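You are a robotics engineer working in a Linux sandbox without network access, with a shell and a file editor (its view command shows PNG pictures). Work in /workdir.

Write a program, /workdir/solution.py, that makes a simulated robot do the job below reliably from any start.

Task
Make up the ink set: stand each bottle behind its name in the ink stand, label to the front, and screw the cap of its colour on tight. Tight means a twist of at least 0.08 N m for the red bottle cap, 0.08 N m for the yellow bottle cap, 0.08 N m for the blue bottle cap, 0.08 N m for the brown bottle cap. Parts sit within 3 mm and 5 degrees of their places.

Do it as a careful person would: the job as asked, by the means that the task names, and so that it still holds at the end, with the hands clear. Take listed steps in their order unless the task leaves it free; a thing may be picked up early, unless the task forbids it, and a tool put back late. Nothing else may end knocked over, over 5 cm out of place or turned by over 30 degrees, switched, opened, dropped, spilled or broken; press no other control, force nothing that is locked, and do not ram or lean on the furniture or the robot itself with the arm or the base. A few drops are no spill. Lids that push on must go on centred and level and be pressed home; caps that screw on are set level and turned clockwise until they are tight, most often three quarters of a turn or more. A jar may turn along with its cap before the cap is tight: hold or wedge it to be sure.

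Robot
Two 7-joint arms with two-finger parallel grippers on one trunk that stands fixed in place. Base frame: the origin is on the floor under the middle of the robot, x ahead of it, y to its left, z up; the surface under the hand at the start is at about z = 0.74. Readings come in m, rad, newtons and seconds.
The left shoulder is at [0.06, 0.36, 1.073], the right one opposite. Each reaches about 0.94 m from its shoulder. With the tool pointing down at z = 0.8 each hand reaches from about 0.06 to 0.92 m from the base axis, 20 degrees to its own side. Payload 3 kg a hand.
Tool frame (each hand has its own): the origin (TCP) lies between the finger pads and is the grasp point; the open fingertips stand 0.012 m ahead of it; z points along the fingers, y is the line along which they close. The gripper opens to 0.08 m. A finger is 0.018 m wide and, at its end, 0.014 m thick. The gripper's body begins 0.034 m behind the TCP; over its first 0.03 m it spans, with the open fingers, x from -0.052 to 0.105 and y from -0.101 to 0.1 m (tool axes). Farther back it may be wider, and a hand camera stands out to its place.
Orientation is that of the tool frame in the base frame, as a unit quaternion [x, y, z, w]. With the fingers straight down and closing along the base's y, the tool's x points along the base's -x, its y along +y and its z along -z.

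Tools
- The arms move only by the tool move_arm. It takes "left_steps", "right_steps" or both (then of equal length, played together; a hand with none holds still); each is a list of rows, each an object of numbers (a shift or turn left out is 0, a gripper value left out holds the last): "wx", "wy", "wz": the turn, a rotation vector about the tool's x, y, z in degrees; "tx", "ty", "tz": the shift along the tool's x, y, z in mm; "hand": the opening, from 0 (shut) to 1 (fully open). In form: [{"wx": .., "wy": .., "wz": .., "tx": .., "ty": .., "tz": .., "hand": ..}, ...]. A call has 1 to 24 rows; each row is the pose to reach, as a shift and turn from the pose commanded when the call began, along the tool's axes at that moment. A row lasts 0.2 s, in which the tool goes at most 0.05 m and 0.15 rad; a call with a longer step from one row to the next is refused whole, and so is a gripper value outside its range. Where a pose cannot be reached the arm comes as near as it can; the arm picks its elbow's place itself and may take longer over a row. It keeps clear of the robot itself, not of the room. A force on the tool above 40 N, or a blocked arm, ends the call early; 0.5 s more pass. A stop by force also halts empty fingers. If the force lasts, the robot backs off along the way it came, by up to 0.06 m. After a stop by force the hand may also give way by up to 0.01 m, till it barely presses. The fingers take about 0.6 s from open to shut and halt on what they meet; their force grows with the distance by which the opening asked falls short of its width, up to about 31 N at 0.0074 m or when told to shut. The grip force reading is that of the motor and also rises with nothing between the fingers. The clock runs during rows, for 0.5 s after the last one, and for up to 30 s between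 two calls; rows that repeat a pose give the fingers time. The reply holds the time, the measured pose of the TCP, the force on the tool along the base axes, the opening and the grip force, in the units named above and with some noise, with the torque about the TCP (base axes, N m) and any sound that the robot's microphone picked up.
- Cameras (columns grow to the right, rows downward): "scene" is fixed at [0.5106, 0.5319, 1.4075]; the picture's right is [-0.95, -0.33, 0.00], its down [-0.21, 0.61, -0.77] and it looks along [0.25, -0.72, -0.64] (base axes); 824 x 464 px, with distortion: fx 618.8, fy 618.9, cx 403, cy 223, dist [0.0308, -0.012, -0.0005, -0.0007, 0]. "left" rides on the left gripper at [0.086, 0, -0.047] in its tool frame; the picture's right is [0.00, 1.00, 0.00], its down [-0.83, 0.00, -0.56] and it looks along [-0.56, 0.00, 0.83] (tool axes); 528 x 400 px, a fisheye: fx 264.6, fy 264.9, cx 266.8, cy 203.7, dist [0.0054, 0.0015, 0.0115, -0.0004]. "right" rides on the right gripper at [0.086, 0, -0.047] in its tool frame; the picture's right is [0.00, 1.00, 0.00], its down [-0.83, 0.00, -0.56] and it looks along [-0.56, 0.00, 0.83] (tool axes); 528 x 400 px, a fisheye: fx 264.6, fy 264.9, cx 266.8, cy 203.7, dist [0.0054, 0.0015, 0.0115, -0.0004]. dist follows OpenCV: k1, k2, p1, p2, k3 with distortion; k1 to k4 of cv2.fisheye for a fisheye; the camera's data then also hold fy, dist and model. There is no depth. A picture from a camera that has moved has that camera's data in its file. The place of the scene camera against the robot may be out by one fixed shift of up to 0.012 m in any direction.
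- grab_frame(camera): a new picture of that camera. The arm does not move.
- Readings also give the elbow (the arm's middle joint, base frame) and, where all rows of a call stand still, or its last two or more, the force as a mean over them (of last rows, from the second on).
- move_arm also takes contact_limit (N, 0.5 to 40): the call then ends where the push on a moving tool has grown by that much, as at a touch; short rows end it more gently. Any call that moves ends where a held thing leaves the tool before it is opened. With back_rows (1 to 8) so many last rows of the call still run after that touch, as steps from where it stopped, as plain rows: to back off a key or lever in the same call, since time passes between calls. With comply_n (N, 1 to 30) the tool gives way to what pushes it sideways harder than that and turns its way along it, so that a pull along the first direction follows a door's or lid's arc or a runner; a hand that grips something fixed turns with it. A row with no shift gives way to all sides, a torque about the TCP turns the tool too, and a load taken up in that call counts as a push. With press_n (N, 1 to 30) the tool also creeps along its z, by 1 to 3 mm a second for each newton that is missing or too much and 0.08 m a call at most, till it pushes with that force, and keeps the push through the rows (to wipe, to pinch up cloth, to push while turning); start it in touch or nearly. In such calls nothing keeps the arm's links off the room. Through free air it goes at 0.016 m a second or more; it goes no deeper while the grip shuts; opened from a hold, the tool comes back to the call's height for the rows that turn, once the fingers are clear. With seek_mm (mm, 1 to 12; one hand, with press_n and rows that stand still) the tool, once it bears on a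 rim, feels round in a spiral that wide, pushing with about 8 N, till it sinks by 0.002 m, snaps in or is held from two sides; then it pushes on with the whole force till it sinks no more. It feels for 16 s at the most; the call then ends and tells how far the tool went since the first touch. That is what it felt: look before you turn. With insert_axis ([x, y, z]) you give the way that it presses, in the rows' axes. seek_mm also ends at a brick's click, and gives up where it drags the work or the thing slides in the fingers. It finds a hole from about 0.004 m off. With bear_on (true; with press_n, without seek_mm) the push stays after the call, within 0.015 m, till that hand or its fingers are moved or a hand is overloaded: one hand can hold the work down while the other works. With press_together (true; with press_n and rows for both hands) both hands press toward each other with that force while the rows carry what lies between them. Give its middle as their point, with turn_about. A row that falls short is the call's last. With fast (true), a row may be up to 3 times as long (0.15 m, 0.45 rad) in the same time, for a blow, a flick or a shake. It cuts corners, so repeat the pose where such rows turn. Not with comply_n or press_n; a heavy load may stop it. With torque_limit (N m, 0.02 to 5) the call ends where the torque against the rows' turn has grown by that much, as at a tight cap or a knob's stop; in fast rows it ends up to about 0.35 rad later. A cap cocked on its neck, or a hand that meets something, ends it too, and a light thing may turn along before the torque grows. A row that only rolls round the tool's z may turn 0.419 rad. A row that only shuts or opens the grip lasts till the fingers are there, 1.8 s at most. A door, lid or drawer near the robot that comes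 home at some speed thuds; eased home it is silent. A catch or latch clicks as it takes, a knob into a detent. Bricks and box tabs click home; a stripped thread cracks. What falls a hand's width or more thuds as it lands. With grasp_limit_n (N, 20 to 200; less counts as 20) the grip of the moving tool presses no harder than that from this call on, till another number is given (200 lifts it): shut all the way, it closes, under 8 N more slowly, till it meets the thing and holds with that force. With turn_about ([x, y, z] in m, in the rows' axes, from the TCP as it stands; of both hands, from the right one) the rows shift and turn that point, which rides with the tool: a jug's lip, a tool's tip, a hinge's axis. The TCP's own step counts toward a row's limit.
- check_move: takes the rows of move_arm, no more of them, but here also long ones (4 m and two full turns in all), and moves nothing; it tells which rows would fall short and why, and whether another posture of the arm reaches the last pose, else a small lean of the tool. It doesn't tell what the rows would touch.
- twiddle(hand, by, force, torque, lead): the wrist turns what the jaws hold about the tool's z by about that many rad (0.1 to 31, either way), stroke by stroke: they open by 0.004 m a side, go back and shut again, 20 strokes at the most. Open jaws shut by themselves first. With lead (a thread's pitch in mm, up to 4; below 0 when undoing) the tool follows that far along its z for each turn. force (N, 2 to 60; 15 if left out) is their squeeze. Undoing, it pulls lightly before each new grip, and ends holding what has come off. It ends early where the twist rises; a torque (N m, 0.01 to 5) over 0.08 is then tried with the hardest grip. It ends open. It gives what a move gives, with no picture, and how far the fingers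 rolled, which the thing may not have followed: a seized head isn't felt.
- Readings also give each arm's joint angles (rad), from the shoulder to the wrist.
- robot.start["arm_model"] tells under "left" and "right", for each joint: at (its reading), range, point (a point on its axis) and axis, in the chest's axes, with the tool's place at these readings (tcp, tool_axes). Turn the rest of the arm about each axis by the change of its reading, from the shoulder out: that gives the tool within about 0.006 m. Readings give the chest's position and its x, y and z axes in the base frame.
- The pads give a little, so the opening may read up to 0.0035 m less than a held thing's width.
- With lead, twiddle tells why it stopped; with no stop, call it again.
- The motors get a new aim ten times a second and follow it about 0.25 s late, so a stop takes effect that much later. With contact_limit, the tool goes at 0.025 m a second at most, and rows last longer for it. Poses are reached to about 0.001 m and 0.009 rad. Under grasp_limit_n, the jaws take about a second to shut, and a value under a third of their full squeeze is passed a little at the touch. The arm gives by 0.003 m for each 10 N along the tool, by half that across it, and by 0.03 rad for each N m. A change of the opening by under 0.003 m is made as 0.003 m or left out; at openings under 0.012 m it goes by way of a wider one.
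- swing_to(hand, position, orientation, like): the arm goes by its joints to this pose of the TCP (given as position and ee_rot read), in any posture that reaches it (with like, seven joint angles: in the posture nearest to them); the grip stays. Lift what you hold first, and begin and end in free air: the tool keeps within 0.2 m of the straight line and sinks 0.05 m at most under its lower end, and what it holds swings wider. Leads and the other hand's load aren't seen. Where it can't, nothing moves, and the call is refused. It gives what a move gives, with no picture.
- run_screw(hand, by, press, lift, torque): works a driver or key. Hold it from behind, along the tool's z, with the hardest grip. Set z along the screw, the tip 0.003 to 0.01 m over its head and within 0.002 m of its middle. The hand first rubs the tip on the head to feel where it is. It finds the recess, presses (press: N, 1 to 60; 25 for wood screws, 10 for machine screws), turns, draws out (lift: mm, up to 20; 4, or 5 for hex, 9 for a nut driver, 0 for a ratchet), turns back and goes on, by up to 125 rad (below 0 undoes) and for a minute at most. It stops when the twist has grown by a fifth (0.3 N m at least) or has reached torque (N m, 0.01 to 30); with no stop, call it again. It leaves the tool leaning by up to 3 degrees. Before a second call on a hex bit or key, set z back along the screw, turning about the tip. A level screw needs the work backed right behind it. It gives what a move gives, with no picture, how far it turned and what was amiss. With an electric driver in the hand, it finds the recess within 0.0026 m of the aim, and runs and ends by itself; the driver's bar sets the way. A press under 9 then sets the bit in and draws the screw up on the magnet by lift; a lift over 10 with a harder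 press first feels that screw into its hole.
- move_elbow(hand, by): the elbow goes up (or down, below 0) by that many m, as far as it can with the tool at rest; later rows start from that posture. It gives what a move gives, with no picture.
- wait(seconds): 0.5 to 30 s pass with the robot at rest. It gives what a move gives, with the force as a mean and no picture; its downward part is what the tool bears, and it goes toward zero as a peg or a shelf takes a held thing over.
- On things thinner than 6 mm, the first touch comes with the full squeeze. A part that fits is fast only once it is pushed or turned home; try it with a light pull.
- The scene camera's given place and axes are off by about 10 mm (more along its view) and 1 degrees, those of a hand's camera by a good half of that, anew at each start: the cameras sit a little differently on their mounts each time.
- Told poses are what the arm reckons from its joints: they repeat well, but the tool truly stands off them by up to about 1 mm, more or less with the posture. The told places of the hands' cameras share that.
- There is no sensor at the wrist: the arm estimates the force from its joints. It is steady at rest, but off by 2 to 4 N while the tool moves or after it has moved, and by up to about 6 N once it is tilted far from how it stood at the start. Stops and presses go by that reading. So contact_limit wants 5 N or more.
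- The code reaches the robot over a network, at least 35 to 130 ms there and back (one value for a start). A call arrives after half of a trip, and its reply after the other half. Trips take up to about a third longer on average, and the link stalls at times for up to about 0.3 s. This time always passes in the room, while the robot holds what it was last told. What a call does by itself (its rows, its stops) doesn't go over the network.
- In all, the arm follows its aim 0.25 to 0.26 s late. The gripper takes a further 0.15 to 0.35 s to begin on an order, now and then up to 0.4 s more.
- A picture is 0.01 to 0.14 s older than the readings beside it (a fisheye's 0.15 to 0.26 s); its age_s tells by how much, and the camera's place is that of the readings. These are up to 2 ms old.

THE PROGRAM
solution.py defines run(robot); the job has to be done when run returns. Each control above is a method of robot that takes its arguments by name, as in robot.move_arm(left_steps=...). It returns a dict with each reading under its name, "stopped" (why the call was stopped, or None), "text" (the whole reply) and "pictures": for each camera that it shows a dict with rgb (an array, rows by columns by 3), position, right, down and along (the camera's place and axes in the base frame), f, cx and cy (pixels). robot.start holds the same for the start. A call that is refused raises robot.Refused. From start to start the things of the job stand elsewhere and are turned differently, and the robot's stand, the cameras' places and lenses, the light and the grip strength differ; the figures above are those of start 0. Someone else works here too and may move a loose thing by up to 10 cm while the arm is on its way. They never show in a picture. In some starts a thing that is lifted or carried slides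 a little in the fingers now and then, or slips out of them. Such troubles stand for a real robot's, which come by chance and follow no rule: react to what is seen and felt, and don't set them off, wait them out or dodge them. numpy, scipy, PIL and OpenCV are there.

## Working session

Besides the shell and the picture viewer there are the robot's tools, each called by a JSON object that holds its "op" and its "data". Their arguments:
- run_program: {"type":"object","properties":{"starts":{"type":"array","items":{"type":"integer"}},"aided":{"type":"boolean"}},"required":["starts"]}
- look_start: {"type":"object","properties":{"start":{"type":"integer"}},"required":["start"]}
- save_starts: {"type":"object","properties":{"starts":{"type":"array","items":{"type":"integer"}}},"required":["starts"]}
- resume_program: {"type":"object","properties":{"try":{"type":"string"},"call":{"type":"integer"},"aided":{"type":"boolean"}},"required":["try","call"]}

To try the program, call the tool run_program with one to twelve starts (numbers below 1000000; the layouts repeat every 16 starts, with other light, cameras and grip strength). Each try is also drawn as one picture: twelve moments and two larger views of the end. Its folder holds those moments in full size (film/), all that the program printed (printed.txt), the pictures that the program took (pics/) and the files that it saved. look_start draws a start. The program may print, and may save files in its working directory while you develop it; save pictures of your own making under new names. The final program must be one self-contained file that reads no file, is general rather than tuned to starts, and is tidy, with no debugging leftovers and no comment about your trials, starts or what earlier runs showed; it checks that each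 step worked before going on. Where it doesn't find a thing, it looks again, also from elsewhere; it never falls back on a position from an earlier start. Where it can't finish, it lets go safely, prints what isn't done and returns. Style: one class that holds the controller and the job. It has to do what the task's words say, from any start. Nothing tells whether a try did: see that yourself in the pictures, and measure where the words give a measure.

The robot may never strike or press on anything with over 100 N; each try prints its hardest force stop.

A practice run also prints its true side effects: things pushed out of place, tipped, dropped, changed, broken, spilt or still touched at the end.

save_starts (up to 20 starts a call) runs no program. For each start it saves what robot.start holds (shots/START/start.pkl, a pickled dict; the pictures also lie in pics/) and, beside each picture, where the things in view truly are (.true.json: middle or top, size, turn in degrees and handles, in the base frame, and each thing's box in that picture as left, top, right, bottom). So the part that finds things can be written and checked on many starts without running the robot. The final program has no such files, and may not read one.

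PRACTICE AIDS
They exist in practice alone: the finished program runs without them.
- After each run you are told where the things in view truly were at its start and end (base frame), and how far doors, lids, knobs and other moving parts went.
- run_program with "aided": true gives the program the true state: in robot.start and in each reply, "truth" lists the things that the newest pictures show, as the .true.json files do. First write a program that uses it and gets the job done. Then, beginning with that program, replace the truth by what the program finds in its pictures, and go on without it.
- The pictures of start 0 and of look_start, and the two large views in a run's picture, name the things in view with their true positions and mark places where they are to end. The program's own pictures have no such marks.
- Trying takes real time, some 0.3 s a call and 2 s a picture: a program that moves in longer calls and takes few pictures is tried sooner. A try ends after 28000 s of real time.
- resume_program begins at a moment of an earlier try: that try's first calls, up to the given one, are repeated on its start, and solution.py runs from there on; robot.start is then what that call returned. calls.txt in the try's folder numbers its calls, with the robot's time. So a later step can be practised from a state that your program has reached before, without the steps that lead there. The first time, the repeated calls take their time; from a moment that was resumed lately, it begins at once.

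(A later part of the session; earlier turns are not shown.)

```bash
cd /workdir && cat src/b_see.py
```

```text
    # ---------------------------------------------------------------- pictures

    def look(self, arm):
        picture = self.robot.grab_frame(camera=arm)["pictures"][arm]
        axes = np.array([picture["right"], picture["down"], picture["along"]]).T
        view = SimpleNamespace(
            arm=arm, rgb=picture["rgb"].astype(np.float32), place=np.array(picture["position"]),
            axes=Rotation.from_matrix(axes).as_matrix(), dist=picture["dist"],
            focal=np.array([picture["f"], picture["fy"]]),
            centre=np.array([picture["cx"], picture["cy"]]),
            hand=moved(self.hand_boxes(self.opening(arm))[:-1], *self.tool(arm)))
        if self.stand is not None:
            self.balance(view)
        return view

    def balance(self, view):
        """Give the view its tones: brightness and two colour differences against the bench."""
        spots = self.on_stand(lattice(np.arange(-0.21, 0.03, 0.01), np.arange(-0.28, 0.25, 0.01),
                                      BENCH)).reshape(-1, 3)
        spots = spots[self.visible(view, spots, self.obstacles())]
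        if len(spots) > 30:
            self.grey[view.arm] = np.median(self.sample(view.rgb, self.project(view, spots)), 0)
        smooth = cv2.GaussianBlur(view.rgb, (0, 0), 0.7)
        logs = np.log(smooth / self.grey.get(view.arm, 110) + 0.05)
        view.tones = np.dstack([logs.mean(-1), -np.diff(logs)]).astype(np.float32)

    def camera(self, view):
        """The camera's place and axes, corrected for the way it sits on its mount."""
        mount = self.mount[view.arm]
        return (view.place + view.axes @ mount[:3],
                view.axes @ Rotation.from_rotvec(mount[3:]).as_matrix())

    def project(self, view, points):
        eye, axes = self.camera(view)
        local = (points - eye) @ axes
        across = np.hypot(local[..., 0], local[..., 1]) + 1e-12
        angle = np.arctan2(across, local[..., 2])
        radius = angle * np.polyval([*view.dist[::-1], 1], np.minimum(angle, 1.3) ** 2)
        return local[..., :2] * (radius / across)[..., None] * view.focal + view.centre

    @staticmethod
    def sample(image, pixels):
        flat = pixels.astype(np.float32).reshape(-1, 2)
        padded = np.pad(flat, ((0, 1024 - len(flat) % 1024), (0, 0))).reshape(-1, 1024, 2)
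        values = cv2.remap(image, padded, None, cv2.INTER_LINEAR, borderMode=cv2.BORDER_REPLICATE)
        return values.reshape(-1, 3)[:len(flat)].reshape(*pixels.shape[:-1], 3)

    def tones(self, view, points):
        return self.sample(view.tones, self.project(view, points))

    def visible(self, view, points, screens=()):
        """Which points are in the picture and hidden by neither the hand nor the screens."""
        pixels = self.project(view, points)
        height, width = view.rgb.shape[:2]
        seen = ((pixels > 4) & (pixels < (width - 5, height - 5))).all(-1)
        seen &= np.linalg.norm((pixels - view.centre) / view.focal, axis=-1) < 1.04
        eye = self.camera(view)[0]
        rays = (points[seen] - eye).T
        free = np.ones(rays.shape[1], bool)
        for middle, *halves in (*view.hand, *screens):
            scale = halves / np.square(halves).sum(-1, keepdims=True)
            start, run = (scale @ (eye - middle))[:, None], scale @ rays + 1e-12
            enter = (-np.sign(run) - start) / run
            leave = ((np.sign(run) - start) / run).min(0)
            free &= (enter.max(0) > np.minimum(leave, 0.995)) | (leave < 0)
        seen[seen] = free
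        return seen

    def find_edges(self, view, edges, reach, channel):
        """Search across each model edge for the picture's; gives its pixel, normal and contrast.

        With a channel (weights of red, green and blue) the inside has to be the brighter side.
        """
        points, tangents, outward = np.swapaxes(edges, 0, 1)
        pixels = self.project(view, points)
        along = unit(self.project(view, points + 1e-4 * tangents) - pixels)
        normal = along[:, ::-1] * (1, -1)
        outside = self.project(view, points + 1e-4 * outward) - pixels
        normal *= np.sign((outside * normal).sum(-1, keepdims=True))
        steps = np.arange(-reach - 1.5, reach + 1.51, 0.5)
        lines = pixels[:, None] + steps[:, None] * normal[:, None]
        profile = sum(self.sample(view.rgb, lines + side * along[:, None]) for side in (-1, 0, 1))
        fall = (profile[:, :-4] + profile[:, 1:-3] - profile[:, 3:-1] - profile[:, 4:]) / 9
        fall = np.sqrt(np.square(fall).mean(-1)) if channel is None else fall @ channel
        steps, before, here, after = steps[3:-3], fall[:, :-2], fall[:, 1:-1], fall[:, 2:]
        contrast = np.maximum(here, 0) * (here >= before) * (here > after)
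        best = np.argmax(contrast * np.exp(-0.5 * (steps / reach) ** 2), 1)
        at = np.arange(len(edges)), best
        bend = np.minimum(before[at] - 2 * here[at] + after[at], -1e-6)
        offset = steps[best] + np.clip(0.25 * (before[at] - after[at]) / bend, -0.5, 0.5)
        return pixels + offset[:, None] * normal, normal, contrast[at]

    def fit(self, views, model, guess, spread, reaches, channel=None, screens=()):
        """Adjust a model's values, each within about its spread, till its edges meet the pictures'.

        Gives the values and, for each edge point in sight, whether it found its match.
        """
        spread = np.array(spread)
        change = np.zeros(len(spread) + 1)
        for reach in reaches:
            values = guess + change[:-1] * spread
            found = []
            for view in views:
                edges = model(values, view)
                seen = self.visible(view, edges[:, 0], screens)
                found.append((view, seen, *self.find_edges(view, edges[seen], reach, channel)))

            def misses(values):
                return np.concatenate([
                    ((self.project(view, model(values, view)[seen, 0]) - pixels) * normal).sum(-1)
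                    for view, seen, pixels, normal, _ in found])

            trust = np.clip((np.concatenate([entry[-1] for entry in found]) - 2) / 6, 0, 1)
            miss = misses(values)
            # The last unknown is the amount by which blur moves all edges outward.
            slopes = np.stack([(misses(values + nudge) - miss) * 100
                               for nudge in np.diag(spread / 100)] + [0.3 + 0 * miss], 1)
            miss = miss - slopes[:, :-1] @ change[:-1]
            for _ in range(5):
                weights = trust / (1 + ((miss + slopes @ change) / (0.22 * reach)) ** 2) ** 2
                normal_matrix = slopes.T @ (slopes * weights[:, None]) + np.eye(len(change))
                change = -np.linalg.solve(normal_matrix, slopes.T @ (weights * miss))
        matched = (abs(miss + slopes @ change) < 0.5 * reaches[-1]) & (trust > 0.25)
        return guess + change[:-1] * spread, matched

    # ---------------------------------------------------------------- the stand and the leaflet

    def search_stand(self, view):
        """The best match of the stand's top, with its four pockets, in a picture."""
        x, y, _ = lattice(np.arange(-20, 21) * 0.002, np.arange(-60, 61) * 0.002, 0).T
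        holes = ((abs(x) < POCKET_WIDTH / 2)
                 & (abs(abs(abs(y) - POCKET_PITCH) - POCKET_PITCH / 2) < POCKET_WIDTH / 2))
        top = ((abs(x) < 0.03) & (abs(y) < 0.111) & ~holes).T
        template = cv2.GaussianBlur(top.astype(np.float32), (0, 0), 1)
        area = lattice(np.arange(-0.32, 0.32, 0.002), np.arange(-0.5, 0.5, 0.002), STAND_TOP)
        matches = []
        for yaw in range(-24, 25, 4):
            points = area @ turn_z(yaw).T + (0.75, 0, 0)
            rgb = self.sample(view.rgb, self.project(view, points))
            wood = np.minimum(rgb[..., 0], rgb[..., 0] - rgb[..., 2] + 90)
            scores = cv2.matchTemplate(wood, template, cv2.TM_CCOEFF_NORMED)
            row, column = np.unravel_index(scores.argmax(), scores.shape)
            matches.append((scores[row, column], np.append(points[row + 20, column + 60], yaw)))
        return max(matches, key=lambda match: match[0])

    def fit_stand(self, views, guess, spread, reaches, screens=()):
        """Fit the stand's place and yaw and, given six more values, the camera's mount."""
        def model(values, view):
            if len(values) > 4:
                self.mount[view.arm] = values[4:]
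            return placed(STAND_EDGES, values[:3], turn_z(values[3]))

        values, matched = self.fit(views, model, guess, spread, reaches, (0.7, 0.3, 0), screens)
        model(values, views[0])
        return values[:4], matched

    def refit_stand(self, view):
        """Measure the stand anew from where the hand is, which cancels the arm's own error."""
        stand, matched = self.fit_stand([view], self.stand, (0.001, 0.001, 0.0002, 0.5),
                                        (6, 4, 3, 2, 2), self.screens())
        if matched.sum() > 30 and matched.mean() > 0.6:
            self.stand = np.array([*stand[:2], STAND_TOP, stand[3]])

    def screens(self, without=()):
        """What may hide something else, the load of the hand included."""
        boxes = self.obstacles(without, spare=0.001)
        if self.held and not any(self.held.thing is thing for thing in without):
            load = moved(self.thing_boxes(self.held.thing, 0.002), *self.load_frame())
            boxes = np.vstack([boxes, load])
        return boxes

    def read_tags(self, views):
        """Tell from the coloured name tags which pocket is meant for which ink."""
        slots = (1.5, 0.5, -0.5, -1.5)
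        tones = []
        for slot in slots:
            tag = self.on_stand(lattice(-0.024, slot * POCKET_PITCH + np.linspace(-0.01, 0.01, 7),
                                        STAND_TOP))
            tones.append(np.median(np.vstack([self.tones(view, tag[self.visible(view, tag)])
                                              for view in views]), 0))
        order = min(permutations(COLOURS), key=lambda order: sum(
            self.mismatch(tone, "cap", colour) for tone, colour in zip(tones, order)))
        self.slots = dict(zip(order, slots))

    def locate_leaflet(self, views):
        """Find the foot of the white leaflet that leans back behind the stand."""
        area = lattice(np.arange(0, 0.2, 0.003), np.arange(-0.45, 0.45, 0.003), BENCH)
        template = np.zeros((12, 160), np.float32)
        template[:, 10:-10] = -1
        template[6:] = -0.5
        template[6:, 10:-10] = 1
        matches = []
        for yaw in range(-20, 21, 2):
            points = self.on_stand(area @ turn_z(yaw).T)
            white = np.zeros(area.shape[:2], np.float32)
            for view in views:
                tones = self.tones(view, points)
                plain = np.hypot(tones[..., 1], tones[..., 2]) < 0.2
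                white += (np.clip(tones[..., 0] - 0.2, -0.2, 0.2) * plain
                          * self.visible(view, points))
            scores = cv2.matchTemplate(white, template, cv2.TM_CCORR)
            row, column = np.unravel_index(scores.argmax(), scores.shape)
            matches.append((scores[row, column], points[row + 5, column + 80], yaw))
        _, foot, yaw = max(matches, key=lambda match: match[0])
        slant = Rotation.from_euler("ZY", (self.stand[3] + yaw, 25), degrees=True).as_matrix()
        self.leaflet = moved([box((-0.004, -0.23, 0), (0.03, 0.23, 0.31))], foot, slant)

    # ---------------------------------------------------------------- bottles and caps

    @staticmethod
    def mismatch(tones, kind, colour):
        """How far tones are from that of an ink or a cap, in units of its usual variation."""
        usual = np.array(TONES[kind][colour])
        variation = (0.25, 0.06, 0.07) + abs(usual) * (0, 0.15, 0.15)
        return np.linalg.norm((tones - usual) / variation, axis=-1)

    def colour_at(self, view, kind, foot, screens):
        """The colour of the ink or the cap that would stand here, or None if it is none."""
        across = np.linspace(-0.009, 0.009, 6)
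        heights = (0.008, 0.042) if kind == "bottle" else (0.002, 0.014)
        inside = foot + lattice(across, across, np.linspace(*heights, 6))
        tones = self.tones(view, inside[self.visible(view, inside, screens)])
        if len(tones) < 120:
            return None
        if kind == "bottle":
            # Glass mirrors the room, so only the deepest tones are the ink's own.
            depth = np.argsort(tones[:, 0] - 0.6 * np.hypot(tones[:, 1], tones[:, 2]))
            tones = tones[depth[:len(tones) // 3]]
        misses = [self.mismatch(tones.mean(0), kind, colour) for colour in COLOURS]
        return COLOURS[np.argmin(misses)] if min(misses) < 3 else None

    def fit_thing(self, view, kind, foot, axes, spread, search, screens, label=False, azimuth=0):
        """Fit a cap, or a bottle's stopper and label, by shifting and turning it about its grip.

        The spread is that of three shifts and three turns in axes turned by the azimuth, and
        `search` is how far off the thing may be.
        """
        eye, frame = self.camera(view)[0], turn_z(azimuth)
        pivot = GRIPS[kind].tips + 0.008
        scale = view.focal[0] / np.linalg.norm(foot + (0, 0, pivot) - eye)
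        reaches = np.maximum(np.geomspace(search, 0.001, 5) * scale, (3, 3, 2, 2, 2))

        def posed(values):
            turned = Rotation.from_rotvec(frame @ values[3:], degrees=True).as_matrix() @ axes
            return foot + frame @ values[:3] + pivot * (axes - turned)[:, 2], turned

        def model(values, _):
            place, turned = posed(values)
            edges = silhouette(*CYLINDERS[kind], (eye - place) @ turned)
            return placed(np.vstack([edges, LABEL_EDGES]) if label else edges, place, turned)

        values, matched = self.fit([view], model, np.zeros(6), np.add(spread, 1e-7), reaches,
                                   (0.3, 0.35, 0.35) if kind == "bottle" else None, screens)
        place, turned = posed(values)
        return SimpleNamespace(foot=place, axes=turned, count=matched.sum(),
                               share=matched.sum() / max(len(matched), 1),
                               heading=bearing(turned[:, 0]))

    def measure(self, view, thing, foot, axes, spread, search=0.004):
        """Fit a thing that the hand is at, with its label if that shows; None if it isn't there."""
        screens = self.screens(without=[thing])
        facing = unit((foot - self.camera(view)[0])[:2]) @ axes[:2, 0] > 0.6
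        label = thing.kind == "bottle" and thing.heading is not None and facing
        fit = self.fit_thing(view, thing.kind, foot, axes, spread, search, screens, label,
                             self.pose[view.arm][3])
        fit.label = label
        coloured = self.colour_at(view, thing.kind, fit.foot, screens) == thing.colour
        return fit if fit.count >= 12 and fit.share >= (0.45 if coloured else 0.7) else None

    def label_heading(self, view, foot, screens):
        """The heading of a bottle whose label shows (0: the label faces -x), or None."""
        across = np.linspace(-0.012, 0.012, 9)
        paper = lattice(-0.018, across, np.linspace(0.031, 0.043, 5))
        ink = lattice(-0.016, across, np.linspace(0.012, 0.026, 5))
        headings = bearing(foot - self.camera(view)[0]) + np.arange(-60, 61, 3)
        points = np.array([[paper, ink] @ turn_z(heading).T for heading in headings]) + foot
        tones = self.tones(view, points)
        light = np.clip(tones[..., 0] - np.hypot(tones[..., 1], tones[..., 2]) / 2, -0.6, 0.1)
        scores = -np.diff(light.mean((2, 3)))[:, 0]
        scores *= self.visible(view, points, screens).mean((1, 2, 3)) > 0.85
        if scores.max() < 0.3:
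            return None
        fit = self.fit_thing(view, "bottle", foot, turn_z(headings[scores.argmax()]),
                             (0.0005, 0.0005, 0, 0, 0, 8), 0.002, screens, label=True)
        return fit.heading if fit.count > 40 and fit.share > 0.65 else None

    def in_sight(self, view, kind, feet, screens):
        """Whether things at these places would show near enough and steeply enough to judge."""
        top = feet + (0, 0, CYLINDERS[kind][2])
        rays = self.camera(view)[0] - top
        distance = np.linalg.norm(rays, axis=-1)
        rim = top[..., None, :] + lattice((-0.008, 0.008), (-0.008, 0.008), 0).reshape(-1, 3)
        return ((distance < 0.4) & (rays[..., 2] > 0.4 * distance)
                & self.visible(view, rim, screens).all(-1))

    def candidates(self, view, thing, screens):
        """The places on the free bench where a thing may be, the likeliest first."""
        radius, low, high = CYLINDERS[thing.kind]
        feet = self.on_stand(lattice(np.arange(-0.27, 0.15, 0.002), np.arange(-0.42, 0.44, 0.002),
                                     BENCH))
        tones = np.array([self.tones(view, feet + (0, 0, height)) for height in (low, high)])
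        if thing.kind == "bottle":
            values = np.clip((tones[..., 0] - [[[0.0]], [[0.2]]]) / 0.25, 0, 1)
            values *= np.hypot(tones[..., 1], tones[..., 2]) < 0.2
        else:
            usual = np.array(TONES["cap"][thing.colour])[1:]
            along = tones[..., 1:] @ unit(usual)
            aside = abs(tones[..., 1:] @ (unit(usual)[::-1] * (1, -1)))
            values = np.clip(1.5 * (along - aside) / np.linalg.norm(usual), 0, 1)
        radii = np.hypot(*np.mgrid[-12:13, -12:13]) * 0.002
        disc, ring = radii <= radius, abs(radii - radius - 0.004) <= 0.003
        scores = cv2.filter2D(values.min(0), -1, disc / disc.sum() - ring / ring.sum())
        peaks = (scores > 0.2) & (scores == cv2.dilate(scores, np.ones((9, 9))))
        feet = feet[peaks][np.argsort(-scores[peaks])]
        free = (abs(self.off_stand(feet)[:, :2]) > (0.04, 0.148)).any(-1)
        for other in self.things.values():
            if other.foot is not None and other.stage != "held":
                free &= np.linalg.norm(feet - other.foot, axis=1) > 0.024
        return feet[free & self.in_sight(view, thing.kind, feet, screens)][:12]

    def recognise(self, view, thing, foot, screens, share):
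        """The exact place of a thing if it stands at about this one, else None."""
        if self.colour_at(view, thing.kind, foot, screens) != thing.colour:
            return None
        fit = self.fit_thing(view, thing.kind, foot, np.eye(3), (0.003, 0.003, 0, 0, 0, 0),
                             0.004, screens)
        return fit.foot if fit.count >= 14 and fit.share >= share else None

    def note(self, view):
        """Bring the places of the loose things up to date with a picture."""
        eye = self.camera(view)[0]
        loose = [thing for thing in self.things.values() if thing.stage == "loose"]
        for thing in loose:
            if thing.foot is None:
                continue
            screens = self.screens(without=[thing])
            distance = np.linalg.norm(thing.foot - eye)
            if not self.in_sight(view, thing.kind, thing.foot, screens):
                continue
            foot = self.recognise(view, thing, thing.foot, screens, 0.45)
            body = thing.foot + lattice((-0.014, 0.014), (-0.014, 0.014), 0.008)
            if foot is not None:
                self.record(view, thing, foot, screens)
            elif distance < 0.28 and self.visible(view, body, screens).all():
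                thing.foot = thing.heading = None
        for thing in loose:
            if thing.foot is not None:
                continue
            screens = self.screens()
            for candidate in self.candidates(view, thing, screens):
                foot = self.recognise(view, thing, candidate, screens,
                                      0.6 if thing.kind == "bottle" else 0.75)
                if foot is not None:
                    thing.seen_from = np.inf
                    self.record(view, thing, foot, screens)
                    break

    def record(self, view, thing, foot, screens):
        """Take over a sighting unless an earlier one was much nearer."""
        distance = np.linalg.norm(foot - self.camera(view)[0])
        near = distance < max(thing.seen_from, 0.2)
        if near:
            thing.foot, thing.seen_from = foot, distance
        if thing.kind == "bottle" and distance < 0.33 and (near or thing.heading is None):
            heading = self.label_heading(view, foot, screens)
            thing.heading = thing.heading if heading is None else heading
```

```bash
cd /workdir && cat src/c_move.py
```

```text
    # ---------------------------------------------------------------- moving

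    def tool(self, arm):
        """The measured place and axes of a hand."""
        return (np.array(self.state[f"{arm}_position"]),
                Rotation.from_quat(self.state[f"{arm}_ee_rot"]).as_matrix())

    def opening(self, arm):
        return self.state[f"{arm}_opening"]

    def load_frame(self):
        """The foot and axes of the held thing in the base frame."""
        place, axes = self.tool(self.held.arm)
        return place + axes @ self.held.foot, axes @ self.held.axes

    def move(self, arm, *goals, step=0.035, rest=2, **limits):
        """Move straight through the goals; tells whether the last was reached without a stop."""
        path = between([self.pose[arm], *goals], step, 8)
        path = np.vstack([path, *[path[-1]] * rest])
        for part in np.array_split(path, (len(path) + 19) // 20):
            place, axes = self.aim[arm]
            shifts = (part[:, :3] - place) @ axes * 1000
            turns = Rotation.from_matrix(axes.T @ orientation(part)).as_rotvec(degrees=True)
            rows = [dict(zip(("tx", "ty", "tz", "wx", "wy", "wz"), row))
                    for row in np.hstack([shifts, turns]).tolist()]
            self.state = self.robot.move_arm(**{f"{arm}_steps": rows}, **limits)
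            if not self.follow(arm, part):
                return False
        return True

    def follow(self, arm, path):
        """Work out where on its path a call has left the hand; tells whether it ran in full."""
        stopped = self.state["stopped"]
        poses = between([self.pose[arm], *path], 0.0002, 0.2) if stopped else path[-1:]
        place, axes = self.tool(arm)
        turned = Rotation.from_matrix(axes.T @ orientation(poses)).magnitude()
        errors = np.linalg.norm(poses[:, :3] - place, axis=1) + 0.05 * turned
        pose = self.pose[arm] = poses[errors.argmin()]
        on_path = errors.min() < 0.004
        self.aim[arm] = (pose[:3], orientation(pose)) if on_path else (place, axes)
        if not on_path:
            self.pose[arm] = np.append(place, pose[3:])
        return on_path and not stopped

    def settle(self, arm, pose):
        """Go to a nearby pose in free air and take out what the hand falls short of it."""
        self.move(arm, pose, step=0.01)
        for _ in range(2):
            place, axes = self.tool(arm)
            aim_place, aim_axes = self.aim[arm]
            twist = Rotation.from_matrix(axes @ aim_axes.T).as_rotvec(degrees=True)
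            if np.linalg.norm((place - pose[:3])[:2]) < 0.0005 and np.linalg.norm(twist) < 0.5:
                break
            self.aim[arm] = (aim_place + 0.7 * (place - aim_place),
                             Rotation.from_rotvec(0.7 * twist, degrees=True).as_matrix() @ aim_axes)
            self.move(arm, pose)

    def grip(self, arm, opening, force=200):
        self.state = self.robot.move_arm(**{f"{arm}_steps": [{"hand": opening / 0.08}]},
                                         grasp_limit_n=force)

    def holds(self, arm, thing):
        return abs(self.opening(arm) - GRIPS[thing.kind].width) < 0.003

    @staticmethod
    def reachable(arm, poses, spare):
        """Which poses the arm can take up within its length and the range of its wrist."""
        axes = orientation(poses)
        fingers, ahead = axes[:, :, 2], -axes[:, :, 0]
        reach = poses[:, :3] - SHOULDERS[arm]
        outward = unit(reach - fingers * (reach * fingers).sum(1, keepdims=True))
        wrist = reach - 0.207 * fingers - 0.088 * outward
        span = np.linalg.norm(wrist, axis=1)
        forearm = np.arccos(np.clip((span ** 2 + 0.0476) / (0.7856 * span), -1, 1))
        bend = np.degrees(np.arctan2((wrist * outward).sum(1), (wrist * fingers).sum(1)) - forearm)
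        twist = np.degrees(np.arctan2((np.cross(ahead, outward) * fingers).sum(1),
                                      (ahead * outward).sum(1)))
        rough = poses[:, 3] - poses[:, 5] - bearing(reach)
        twist = ARMS[arm] * (rough + wrap(twist - rough))
        return ((span < 0.7175 - 0.0045 * spare) & (bend > -18 + 3 * spare)
                & (abs(twist + 45) < 159 - 6 * spare))

    def possible(self, arm, poses, boxes, obstacles, spare=0):
        """Which poses are in reach and keep boxes that ride with the hand clear of obstacles."""
        fine = self.reachable(arm, poses, spare)
        if fine.any():
            chosen = poses[fine]
            sets = moved(boxes, chosen[:, :3], orientation(chosen))
            fine[fine] = separation(sets, obstacles) > CLEARANCE
        return fine

    def route(self, arm, goal):
        """The lowest clear way to a pose (up, across and down), or None."""
        boxes, obstacles = self.hand_boxes(self.opening(arm)), self.obstacles(spare=0.005)
        if self.held:
            load = moved(self.thing_boxes(self.held.thing), self.held.foot, self.held.axes)
            boxes = np.vstack([boxes, load])
        start = self.pose[arm]
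        lowest = max(start[2], goal[2])
        if not self.held or any(thing.foot is None for thing in self.things.values()
                                if thing.kind == "bottle" and thing.stage == "loose"):
            lowest = max(lowest, 0.865 + 0.03 * bool(self.held))
        detours = lattice(*[np.linspace(-0.12, 0.12, 7)] * 2, 0).reshape(-1, 3)
        detours = np.pad(detours[np.argsort(np.linalg.norm(detours, axis=1))], ((0, 0), (0, 3)))
        for height in lowest + np.array([0, 0.02, 0.045, 0.07, 0.12]):
            up, over = raised(start, height - start[2]), raised(goal, height - goal[2])
            if not self.possible(arm, np.array([up, over]), boxes, obstacles).all():
                continue
            middles = (up + over) / 2 + detours
            for middle in middles[self.possible(arm, middles, boxes, obstacles)]:
                path = between([up, middle, over], 0.012, 5)
                if self.possible(arm, path, boxes, obstacles).all():
                    return up, middle, over, goal
        return None

    def travel(self, arm, goal):
        """Bring a hand to a pose by a clear way, the other one parked; tells whether it did."""
        for other in ARMS:
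            if other != arm:
                self.park(other)
        way = self.route(arm, goal)
        return way is not None and self.move(arm, *way, step=0.02 if self.held else 0.035)

    def park(self, arm):
        rest = np.array([0.5, 0.48 * ARMS[arm], 1.05, 0, 0, 0])
        if np.linalg.norm(self.pose[arm] - rest) > 0.01:
            way = self.route(arm, rest) if self.stand is not None else None
            self.move(arm, *way or (raised(self.pose[arm], rest[2] - self.pose[arm][2]), rest))

    # ---------------------------------------------------------------- planning

    @staticmethod
    def grip_poses(kind, foot, angles):
        """Poses with these angles in which the fingers hold a thing that stands on `foot`."""
        lean = np.radians(angles[:, 1])
        poses = np.hstack([np.tile(foot, (len(angles), 1)), angles])
        poses[:, 2] += GRIPS[kind].tips + 0.012 * np.cos(lean) + 0.009 * np.sin(lean)
        return poses

    def grips_at(self, arm, thing, foot, heading, opening):
        """All the poses in which an arm can grip a thing, were it to stand here."""
        rolls = (0,) if thing.kind == "bottle" else (0, 180 * ARMS[arm])
        angles = lattice(heading + np.arange(-400, 401, 10), LEANS, rolls).reshape(-1, 3)
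        off = abs(angles[:, 0] - bearing(foot - SHOULDERS[arm]))
        poses = self.grip_poses(thing.kind, foot, angles[off < np.where(angles[:, 1], 65, 200)])
        obstacles = self.obstacles(without=[thing])
        fine = self.possible(arm, poses, self.hand_boxes(opening), obstacles, spare=1)
        return poses[fine & self.reachable(arm, raised(poses, 0.06), 0.5)]

    def station(self, thing, foot, heading, fixed=False):
        """A place where a thing is picked up or put down, with each arm's grips there."""
        opening = STROKE_OPENING if fixed else GRIPS[thing.kind].opening
        return SimpleNamespace(foot=foot, heading=heading, fixed=fixed, grips={
            arm: self.grips_at(arm, thing, foot, heading, opening) for arm in ARMS})

    def best_transfer(self, thing, source, target):
        """The most upright way for one hand to take a thing between two stations, or None."""
        least_lean = max(np.vstack(list(end.grips.values()))[:, 4].min(initial=90)
                         for end in (source, target))
        plans = []
        for arm in ARMS:
            picks, puts = np.broadcast_arrays(source.grips[arm][:, None], target.grips[arm])
            fine = (picks[..., 4:] == puts[..., 4:]).all(-1) & (picks[..., 4] < least_lean + 18)
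            costs = picks[..., 4] + abs(picks[..., 5]) / 8
            for poses in (picks, puts):
                costs += abs(poses[..., 3] - bearing(poses[..., :3] - SHOULDERS[arm])) / 15
            if thing.kind == "bottle":
                # The label has to face the camera for the bottle to be measured in the hand.
                aside = wrap(picks[..., 3] - source.heading)
                fine &= abs(wrap(puts[..., 3] - target.heading - aside)) < 1
                fine &= (abs(aside) < 35) | (not target.fixed)
                costs += np.minimum(abs(aside), 90) / 6 + 10 * (abs(aside) > 35)
            if fine.any():
                best = costs[fine].argmin()
                plans.append(SimpleNamespace(
                    thing=thing, arm=arm, cost=costs[fine][best], source=source, target=target,
                    pick=picks[fine][best], put=puts[fine][best]))
        return min(plans, key=lambda plan: plan.cost, default=None)

    def free_spots(self, thing):
        """Places in front of the stand where there is room to put a thing down."""
        spots = self.on_stand(lattice(np.arange(-0.18, -0.06, 0.02), np.arange(-0.22, 0.23, 0.02),
                                      BENCH)).reshape(-1, 3)
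        room = moved([box((-0.045, -0.045, 0.003), (0.045, 0.045, 0.03))], spots, np.eye(3))
        return spots[separation(room, self.obstacles(without=[thing])) > 0]

    def home(self, thing):
        height = POCKET_FLOOR if thing.kind == "bottle" else CAP_RESTING
        return self.station(thing, self.pocket(thing.colour, height), self.stand[3], fixed=True)

    def plan_by_spot(self, thing, source, target):
        """Plan to put a thing down where a new grip, or the other hand, can take it on."""
        spots = self.free_spots(thing)
        lengths = sum(np.linalg.norm(spots - end.foot, axis=1) for end in (source, target))
        plans = []
        for spot in spots[np.argsort(lengths)]:
            stop = self.station(thing, spot, target.heading)
            first = self.best_transfer(thing, source, stop)
            second = self.best_transfer(thing, stop, target)
            if first and second:
                first.cost += second.cost
                plans.append(first)
            if len(plans) == 10:
                break
        return min(plans, key=lambda plan: plan.cost, default=None)

    def plan_aside(self, thing, source):
        """Plan to put a thing down far from the middle of the stand, out of the way."""
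        spots = self.free_spots(thing)
        for spot in spots[np.argsort(-abs(self.off_stand(spots)[:, 1]))]:
            plan = self.best_transfer(thing, source, self.station(thing, spot, self.stand[3]))
            if plan:
                return plan
        return None

    def plan(self, things):
        """The next transfer for one of the things: home if it can be, else by way of the bench."""
        things = sorted(things, key=lambda thing: (thing.tries, abs(self.off_stand(thing.foot)[1])))
        options = [(thing, self.station(thing, thing.foot, thing.heading or 0), self.home(thing))
                   for thing in things]
        for planner in (self.best_transfer, self.plan_by_spot):
            for thing, source, target in options:
                if all(any(map(len, end.grips.values())) for end in (source, target)):
                    plan = planner(thing, source, target)
                    if plan:
                        return plan
        return self.plan_aside(*options[0][:2]) if len(options) > 1 else None

    def plan_strokes(self, cap):
        """The arm, and the first and last pose, of the widest clockwise stroke on a cap."""
        foot = self.pocket(cap.colour, CAP_HOME + 0.0025)
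        strokes = []
        for arm in ARMS:
            poses = self.grips_at(arm, cap, foot, 0, STROKE_OPENING)
            known = {tuple(pose[3:]) for pose in poses}
            for start in poses:
                sweep = 0
                while sweep < 120 and (start[3] - sweep - 10, *start[4:]) in known:
                    sweep += 10
                off = abs(start[3] - sweep / 2 - bearing(foot - SHOULDERS[arm]))
                if sweep:
                    cost = 1500 / sweep + start[4] + abs(start[5]) / 8 + off / 10
                    end = start - (0, 0, THREAD_PITCH * sweep / 360, sweep, 0, 0)
                    strokes.append((cost, arm, start, end))
        if not strokes:
            raise RuntimeError(f"no room to turn the {cap.colour} cap")
        return min(strokes, key=lambda stroke: stroke[0])[1:]
```

```bash
cd /workdir && cat src/d_job.py src/e_run.py; cat build.sh; cat dev/devtail.py
```

```text
    # ---------------------------------------------------------------- finding the way about

    @staticmethod
    def viewpoint(arm, point, height, turn=0):
        """A pose as nearly over a point as the arm reaches, turned from the arm's direction."""
        reach = (point - SHOULDERS[arm])[:2]
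        place = SHOULDERS[arm][:2] + unit(reach) * min(np.linalg.norm(reach), 0.78)
        return np.array([*place, height, bearing(reach) + turn, 0, 0])

    def find_stand(self):
        """Look over the bench with both hands till the stand is seen; gives the pictures."""
        views, best = [], 0
        for x, y, height in ((0.58, 0.18, 1.0), (0.66, 0.16, 0.98), (0.54, 0.3, 1.05)):
            for arm, side in ARMS.items():
                self.move(arm, np.array([x, side * y, height, -10 * side, 15, 0]))
                views.append(self.look(arm))
                self.park(arm)
                score, stand = self.search_stand(views[-1])
                if score > max(best, 0.55):
                    best, self.stand = score, stand
            if best:
                return views
        raise RuntimeError("the ink stand is not to be seen")

    def calibrate(self, arm):
        """Find how a hand's camera sits on its mount from several pictures of the stand."""
        for height in (0.905, 0.93):
            front = self.on_stand((-0.04, 0, 0))
            poses = [self.viewpoint(arm, front, height, turn) for turn in (-55, 0, 55)]
            leant = poses[1] * (1, 1, 1, 0.5, 1, 1) + (0, 0, -0.02, 0, 18, 0)
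            leant[:3] += turn_z(poses[1][3]) @ (0.03, 0, 0)
            views = []
            for pose in (*poses, leant):
                self.move(arm, pose)
                views.append(self.look(arm))
            self.park(arm)
            stand, matched = self.fit_stand(
                views, np.append(self.stand, np.zeros(6)),
                [0.008, 0.008, 0.0005, 2] + [0.005] * 3 + [0.012] * 3, (20, 16, 12, 8, 6, 4, 3, 2, 2))
            if matched.sum() > 300 and matched.mean() > 0.7:
                self.stand = np.array([*stand[:2], STAND_TOP, stand[3]])
                return views
        raise RuntimeError(f"the {arm} camera does not make out the stand")

    def get_bearings(self):
        """Measure the stand, the cameras and the leaflet, and note the bottles and caps."""
        for arm in reversed(ARMS):
            self.park(arm)
        overviews = self.find_stand()
        close_views = self.calibrate("right") + self.calibrate("left")
        for view in overviews + close_views:
            self.balance(view)
        self.read_tags(close_views)
        self.locate_leaflet(overviews)
        for view in overviews + close_views:
            self.note(view)

    def look_from(self, arm, pose):
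        """Note what shows from a pose, if the hand gets there."""
        if self.travel(arm, pose):
            self.note(self.look(arm))

    def search(self, things):
        """Look from more and more places till the things have been found."""
        for height, turn in ((0.93, 0), (0.89, 70), (0.89, -70)):
            spots = self.on_stand(lattice((-0.14, -0.02), (0.24, 0.08, -0.08, -0.24), 0))
            spots = list(spots.reshape(-1, 3))
            while spots and any(thing.foot is None for thing in things):
                hand = min(self.pose.values(), key=lambda pose: pose[2])
                spot = spots.pop(np.argmin(np.linalg.norm(spots - hand[:3], axis=1)))
                arm = "left" if spot[1] > 0 else "right"
                self.look_from(arm, self.viewpoint(arm, spot, height, turn))

    def find_label(self, bottle):
        """Take the camera round a bottle till its label shows."""
        for turn in (90, 0, -90, -180, -135, -45, 45):
            if bottle.foot is None or bottle.heading is not None:
                return
            arm = "left" if bottle.foot[1] > -0.05 else "right"
            self.look_from(arm, self.viewpoint(arm, bottle.foot, 0.865, turn * ARMS[arm]))

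    # ---------------------------------------------------------------- picking and placing

    def pick(self, plan):
        """Come down on a thing, looking again on the way, and grip it; tells whether it is held."""
        arm, thing, pose = plan.arm, plan.thing, plan.pick.copy()
        opening = GRIPS[thing.kind].opening
        self.grip(arm, opening)
        if not self.travel(arm, raised(pose, 0.06)):
            return False
        for height in (0.026, 0, None):
            view = self.look(arm)
            self.note(view)
            if thing.foot is None or np.linalg.norm((thing.foot - pose[:3])[:2]) > 0.008:
                return False
            fit = self.measure(view, thing, thing.foot, turn_z(thing.heading or 0),
                               (0.003, 0.003, 0, 0, 0, 3))
            if fit is None:
                thing.foot = thing.heading = None
                return False
            thing.foot, pose[:2] = fit.foot, fit.foot[:2]
            if fit.label:
                thing.heading = fit.heading
            if height is None:
                break
            clear = self.possible(arm, pose[None], self.hand_boxes(opening),
                                  self.obstacles(without=[thing], spare=0.001))[0]
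            if not (clear and self.move(arm, raised(pose, height), contact_limit=TOUCH)):
                return False
        self.grip(arm, 0)
        if self.holds(arm, thing) and self.take_measure(arm, thing):
            return True
        self.grip(arm, opening)
        thing.foot = thing.heading = None
        return False

    def take_measure(self, arm, thing):
        """Record how a thing that still stands on the bench sits in the closed hand."""
        view = self.look(arm)
        place, axes = self.tool(arm)
        centred = thing.foot - axes[:, 1] * ((thing.foot - place) @ axes[:, 1])
        upright = self.measure(view, thing, centred, turn_z(thing.heading or 0),
                               (0.001, 0.0003, 0, 0, 0, 3))
        free = upright and self.measure(view, thing, upright.foot, upright.axes, IN_HAND_SPREAD)
        if not free:
            return False
        thing.stage = "held"
        self.held = SimpleNamespace(
            arm=arm, thing=thing, foot=(upright.foot - place) @ axes, axes=axes.T @ upright.axes,
            seen_foot=(free.foot - place) @ axes, seen_axes=axes.T @ free.axes)
        return True

    def check_load(self, view):
        """Follow the held thing if it has slid in the fingers; tells whether it was made out."""
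        held = self.held
        place, axes = self.tool(held.arm)
        for search in (0.003, 0.008):
            fit = self.measure(view, held.thing, place + axes @ held.seen_foot,
                               axes @ held.seen_axes, IN_HAND_SPREAD, search)
            if fit:
                break
        else:
            return False
        foot, turned = (fit.foot - place) @ axes, axes.T @ fit.axes
        change = turned @ held.seen_axes.T
        if (np.linalg.norm(foot - held.seen_foot) > 0.0008
                or Rotation.from_matrix(change).magnitude() > np.radians(1.2)):
            held.foot, held.axes = held.foot + foot - held.seen_foot, change @ held.axes
            held.seen_foot, held.seen_axes = foot, turned
        return True

    def pose_for(self, pose, foot, heading):
        """The pose near the given one in which the load stands upright on `foot`."""
        pose = pose.copy()
        for _ in range(2):
            axes = orientation(pose) @ self.held.axes
            pose[4] += np.degrees(np.arcsin(axes[:, 2] @ turn_z(pose[3])[:, 0]))
            if self.held.thing.kind == "bottle":
                pose[3] += wrap(heading - bearing(axes[:, 0]))
        pose[:3] = foot - orientation(pose) @ self.held.foot
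        return pose

    def still_held(self):
        """Whether the load is still in the fingers; if not, it has to be looked for."""
        if self.held and not self.holds(self.held.arm, self.held.thing):
            thing = self.held.thing
            self.held, thing.stage, thing.foot, thing.heading = None, "loose", None, None
        return self.held is not None

    def release(self, stage, opening):
        arm, thing = self.held.arm, self.held.thing
        thing.foot, axes = self.load_frame()
        thing.stage, thing.seen_from = stage, np.inf
        thing.heading = bearing(axes[:, 0]) if thing.kind == "bottle" else None
        if stage == "loose":
            thing.foot[2] = BENCH
        self.grip(arm, opening)
        self.held = None
        self.move(arm, raised(self.pose[arm], 0.03), step=0.015)

    def lower(self, pose):
        """Lower the load till it is borne; gives how far it stays above the pose."""
        arm = self.held.arm
        self.move(arm, raised(pose, -0.001), rest=0, contact_limit=TOUCH)
        return self.tool(arm)[0][2] - pose[2]

    def put_down(self, pose, foot, heading):
        """Stand the load on the bench."""
        arm = self.held.arm
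        if not self.travel(arm, raised(self.pose_for(pose, foot, heading), 0.012)):
            return
        self.check_load(self.look(arm))
        pose = self.pose_for(pose, foot, heading)
        self.move(arm, raised(pose, 0.012))
        if self.still_held():
            self.lower(pose)
        if self.still_held():
            self.release("loose", GRIPS[self.held.thing.kind].opening)

    def line_up(self, plan, height, hover, nudge=(0, 0, 0)):
        """Measure load and stand, and hold the load over its pocket; gives the pose for `height`."""
        view = self.look(plan.arm)
        if not (self.still_held() and self.check_load(view)):
            return None
        self.refit_stand(view)
        foot = self.pocket(plan.thing.colour, height) + (*nudge[:2], 0)
        pose = self.pose_for(plan.put, foot, self.stand[3] + nudge[2])
        if not self.possible(plan.arm, pose[None], self.hand_boxes(self.opening(plan.arm)),
                             self.obstacles(spare=0))[0]:
            return None
        self.settle(plan.arm, raised(pose, hover))
        return pose if self.still_held() else None

    def seat_bottle(self, plan):
        """Lower the held bottle into its pocket, easing it in where it catches."""
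        arm, hover = plan.arm, STAND_TOP - POCKET_FLOOR + 0.005
        above = raised(self.pose_for(plan.put, plan.target.foot, plan.target.heading), hover + 0.004)
        if not self.travel(arm, above):
            return
        for nudge in NUDGES:
            pose = self.line_up(plan, POCKET_FLOOR, hover, nudge)
            if pose is None:
                return
            left = self.lower(pose)
            for _ in range(2):
                if not self.still_held() or not 0.002 < left < hover - 0.0055:
                    break
                here = self.pose[arm]
                self.move(arm, *(here + np.array(EASING)), here, step=0.002, rest=0)
                left = self.lower(pose)
            if not self.still_held():
                return
            if left <= 0.002:
                self.release("placed", STROKE_OPENING)
                self.check_bottle(self.look(arm), plan.thing)
                return
            self.move(arm, raised(pose, hover + 0.002), step=0.01)

    def check_bottle(self, view, bottle):
        """See that a bottle stands right down in its pocket with its label to the front."""
        foot = self.pocket(bottle.colour, POCKET_FLOOR)
        bottle.heading = self.stand[3]
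        fit = self.measure(view, bottle, foot, turn_z(bottle.heading),
                           (0.001, 0.001, 0.003, 0, 0, 2))
        if fit and np.linalg.norm(fit.foot - foot) < 0.003:
            bottle.foot = foot
            return True
        bottle.stage, bottle.foot, bottle.heading = "loose", None, None
        return False

    def set_cap(self, plan):
        """Set the held cap level on its bottle's neck and start it on the thread."""
        arm, hover = plan.arm, 0.012
        above = raised(self.pose_for(plan.put, plan.target.foot, 0), hover + 0.006)
        if not self.travel(arm, above):
            return
        for nudge in NUDGES:
            pose = self.line_up(plan, CAP_RESTING, hover, nudge)
            if pose is None:
                return
            left = self.lower(pose)
            if not self.still_held():
                return
            if left <= 0.002:
                turned = self.pose[arm] - (0, 0, THREAD_PITCH / 12, 30, 0, 0)
                if self.possible(arm, between([pose, turned], 0.01, 5),
                                 self.hand_boxes(STROKE_OPENING), self.obstacles()).all():
                    self.move(arm, turned, rest=0)
                self.release("placed", STROKE_OPENING)
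                return
            self.move(arm, raised(pose, hover + 0.004), step=0.01)

    def transfer(self, plan):
        """Carry out a plan; what can't be delivered is stood back where it came from."""
        arm, thing = plan.arm, plan.thing
        thing.tries += 1
        if not self.pick(plan):
            self.move(arm, raised(self.pose[arm], 0.04))
            if thing.foot is None:
                self.note(self.look(arm))
            return
        self.move(arm, raised(self.pose[arm], 0.012), step=0.006, rest=0)
        if self.still_held():
            if not plan.target.fixed:
                self.put_down(plan.put, plan.target.foot, plan.target.heading)
            elif thing.kind == "bottle":
                self.seat_bottle(plan)
            else:
                self.set_cap(plan)
        if self.still_held():
            self.put_down(plan.pick, plan.source.foot, plan.source.heading)
        if self.still_held():
            raise RuntimeError(f"no way to put the {thing.colour} {thing.kind} down")

    # ---------------------------------------------------------------- screwing

    def cap_lift(self, arm, cap):
        """How far a cap on its bottle is from being screwed home; None if it isn't there."""
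        view = self.look(arm)
        self.refit_stand(view)
        fit = self.measure(view, cap, self.pocket(cap.colour, cap.foot[2]), np.eye(3),
                           (0.0005, 0.0005, 0.004, 0, 0, 0), 0.006)
        if fit is None:
            return None
        cap.foot = self.pocket(cap.colour, fit.foot[2])
        return fit.foot[2] - CAP_HOME

    def screw(self, cap):
        """Turn a cap stroke by stroke till it is felt to be tight and seen to be down."""
        cap.tries += 1
        arm, start, end = self.plan_strokes(cap)
        self.grip(arm, STROKE_OPENING)
        if not self.travel(arm, raised(start, 0.03)):
            return
        if self.cap_lift(arm, cap) is None:
            cap.stage, cap.foot = "loose", None
            return
        start[:2] = end[:2] = cap.foot[:2]
        self.settle(arm, raised(start, 0.025))
        tight = False
        if self.move(arm, start, contact_limit=TOUCH):
            for _ in range(int(1200 / (start[3] - end[3]))):
                self.grip(arm, 0, force=20)
                if not self.holds(arm, cap):
                    break
                tight = not self.move(arm, end, rest=0, torque_limit=0.14)
                self.grip(arm, STROKE_OPENING)
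                if tight:
                    break
                self.move(arm, start, rest=0)
        self.grip(arm, STROKE_OPENING)
        self.move(arm, raised(self.pose[arm], 0.03), step=0.015)
        lift = self.cap_lift(arm, cap)
        if tight and lift is not None and lift < 0.0015:
            cap.stage = "tight"

    # ---------------------------------------------------------------- the job

    def pending(self, kind, stage):
        return [thing for thing in self.things.values()
                if (thing.kind, thing.stage) == (kind, stage) and thing.tries < TRIES
                and (kind == "bottle" or self.things["bottle", thing.colour].stage == "placed")]

    def advance(self):
        """Take the next step: bottles first, then cap after cap. Tells whether there was one."""
        bottles = self.pending("bottle", "loose")
        if not bottles and self.pending("cap", "placed"):
            self.screw(self.pending("cap", "placed")[0])
            return True
        things = bottles or self.pending("cap", "loose")
        if not things:
            return False
        self.search(things)
        for bottle in bottles:
            self.find_label(bottle)
        known = [thing for thing in things
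                 if thing.foot is not None and (thing.kind == "cap" or thing.heading is not None)]
        plan = self.plan(known) if known else None
        if plan:
            self.transfer(plan)
        else:
            for thing in things:
                thing.foot = thing.heading = None
                thing.tries += 3
        return True

    def let_go(self):
        """Stand a load down where it is and take both hands away."""
        if self.held:
            arm = self.held.arm
            self.lower(raised(self.pose[arm], BENCH - self.load_frame()[0][2]))
            self.release("loose", GRIPS[self.held.thing.kind].opening)
        for arm in sorted(ARMS, key=lambda arm: self.pose[arm][2]):
            self.park(arm)

    def run(self):
        try:
            self.get_bearings()
            while self.advance():
                pass
        except (RuntimeError, self.robot.Refused) as error:
            print(f"Stopped: {error}")
        self.let_go()
        goals = {"bottle": ("placed", "in its pocket"), "cap": ("tight", "screwed on tight")}
        undone = [f"the {thing.colour} {thing.kind} is not {goals[thing.kind][1]}"
                  for thing in self.things.values() if thing.stage != goals[thing.kind][0]]
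        print("Not done: " + "; ".join(undone) if undone else "The ink set is made up.")


def run(robot):
    InkSetJob(robot).run()
#!/bin/bash
cd /workdir
cat src/a_head.py src/b_see.py src/c_move.py src/d_job.py > dev/inkv.py
if [ "$1" = final ]; then cat dev/inkv.py src/e_run.py > solution.py; else cat dev/inkv.py dev/devtail.py > solution.py; fi
python -c "import solution"


import pickle, time, traceback
np.set_printoptions(precision=1, suppress=True, linewidth=220)
def _f(v):
    if isinstance(v, SimpleNamespace):
        if hasattr(v, 'pick'): return f"plan({v.thing.colour} {v.thing.kind} {v.arm} {'home' if v.target.fixed else 'spot'} {_f(v.pick)} -> {_f(v.put)})"
        if hasattr(v, 'kind'): return f"{v.colour} {v.kind}"
        if hasattr(v, 'share'): return f"fit({v.foot*1000} h{v.heading:.1f} tilt{np.degrees(v.axes[:2,2])} n{v.count} {v.share:.2f}{' L' if getattr(v,'label',0) else ''})"
        if hasattr(v, 'rgb'): return f"view{v.index}"
        return 'ns'
    if isinstance(v, np.ndarray):
        if v.shape == (6,): return str(v * [1000, 1000, 1000, 1, 1, 1])
        if v.shape == (3,): return str(v * 1000)
        return 'arr'
    if isinstance(v, (float, np.floating)): return f"{v:.4f}"
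    if isinstance(v, (list, tuple)): return '(' + ','.join(_f(a) for a in v) + ')'
    return str(v)
class Dev(InkSetJob):
    depth = 0
    def __init__(self, robot):
        super().__init__(robot); self.log = []
    def say(self, *a): print(f"{self.state['t']:6.1f}", ' ' * self.depth, *a)
    def look(self, arm):
        robot = self.robot; job = self
        class Tap:
            def grab_frame(s, camera):
                o = robot.grab_frame(camera=camera)
                snap = pickle.dumps({k: v for k, v in job.__dict__.items() if k not in ('robot', 'log', 'state')})
                job.log.append((arm, dict(o), dict({k: v for k, v in job.state.items() if k != 'pictures'}, snap=snap))); return o
        self.robot = Tap()
        try: view = super().look(arm)
        finally: self.robot = robot
        view.index = len(self.log) - 1
        return view
    def move(self, arm, *goals, **kw):
        ok = super().move(arm, *goals, **kw)
        o = self.state
        extra = [l[:120] for l in o['text'].split('\n') if not l.startswith(('t:', 'left', 'right', 'chest', 'stopped'))]
        if not ok or extra or 'torque_limit' in kw:
            p, R = self.tool(arm)
            self.say('MOVE', arm, ok, _f(goals[-1]), 'err', (p - goals[-1][:3]) * 1000, Rotation.from_matrix(R @ orientation(goals[-1]).T).as_rotvec(degrees=True), 'F', o[arm + '_ft_force'], 'Tz', o[arm + '_wrist_torque'][2], 'op', o[arm + '_opening'], (o['stopped'] or '')[:70], extra or '')
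        return ok
    def note(self, view):
        before = {k: (t.foot, t.heading) for k, t in self.things.items()}
        super().note(view)
        for k, t in self.things.items():
            f, h = before[k]
            if (f is None) != (t.foot is None) or (f is not None and np.linalg.norm(f - t.foot) > 0.006) or (h is None) != (t.heading is None):
                self.say('NOTE', _f(view), _f(t), _f(f), '->', _f(t.foot), _f(t.heading))
    def check_load(self, view):
        f, R = self.held.foot, self.held.axes
        ok = super().check_load(view)
        if not ok or f is not self.held.foot:
            A = self.tool(view.arm)[1]
            self.say('SLID' if ok else 'LOAD NOT SEEN', _f(view), A @ (self.held.foot - f) * 1000, Rotation.from_matrix(A @ self.held.axes @ R.T @ A.T).as_rotvec(degrees=True))
        return ok
    def still_held(self):
        h = self.held; ok = super().still_held()
        if h and not ok: self.say('DROPPED', _f(h.thing), _f(self.pose[h.arm]), self.opening(h.arm))
        return ok
    def refit_stand(self, view):
        s = self.stand; super().refit_stand(view); self.say('stand', _f(view), (self.stand - s) * [1000, 1000, 1000, 1] if s is not self.stand else 'NO FIT')
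    def route(self, arm, goal):
        w = super().route(arm, goal)
        if w is None: self.say('NO ROUTE', arm, _f(self.pose[arm]), _f(goal))
        return w
    def measure(self, view, thing, *a, **k):
        r = super().measure(view, thing, *a, **k); self.say('measure', _f(view), _f(thing), _f(r)); return r
def _trace(name):
    base = getattr(InkSetJob, name)
    def method(self, *a, **k):
        self.depth += 1; t = time.process_time()
        try: r = base(self, *a, **k)
        finally: self.depth -= 1
        self.say(name.upper(), *[_f(v) for v in a if not hasattr(v, 'pick')], '=', _f(r) if name not in ('calibrate', 'find_stand') else (self.stand * [1000, 1000, 1000, 1], self.mount[a[0]] * 1000 if a else ''), f"cpu {time.process_time()-t:.1f}" if name == 'plan' else '')
        return r
    setattr(Dev, name, method)
for _n in ['plan', 'pick', 'lower', 'check_bottle', 'plan_strokes', 'cap_lift', 'screw', 'calibrate', 'find_stand', 'release', 'look_from']: _trace(_n)
def run(robot):
    import sys, io, contextlib
    job = Dev(robot); buffer = io.StringIO()
    try:
        with contextlib.redirect_stdout(buffer):
            try: job.run()
            except Exception: print(traceback.format_exc())
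    finally:
        text = buffer.getvalue(); open('trace.txt', 'w').write(text)
        pickle.dump(job.log, open('log.pkl', 'wb'))
        print({w: text.count(w) for w in ['SLID', 'DROPPED', 'NO ROUTE', 'NOT SEEN', 'PICK = False', 'LOOK_FROM', 'LOWER']}, text.strip().split('\n')[-1][:300])
```

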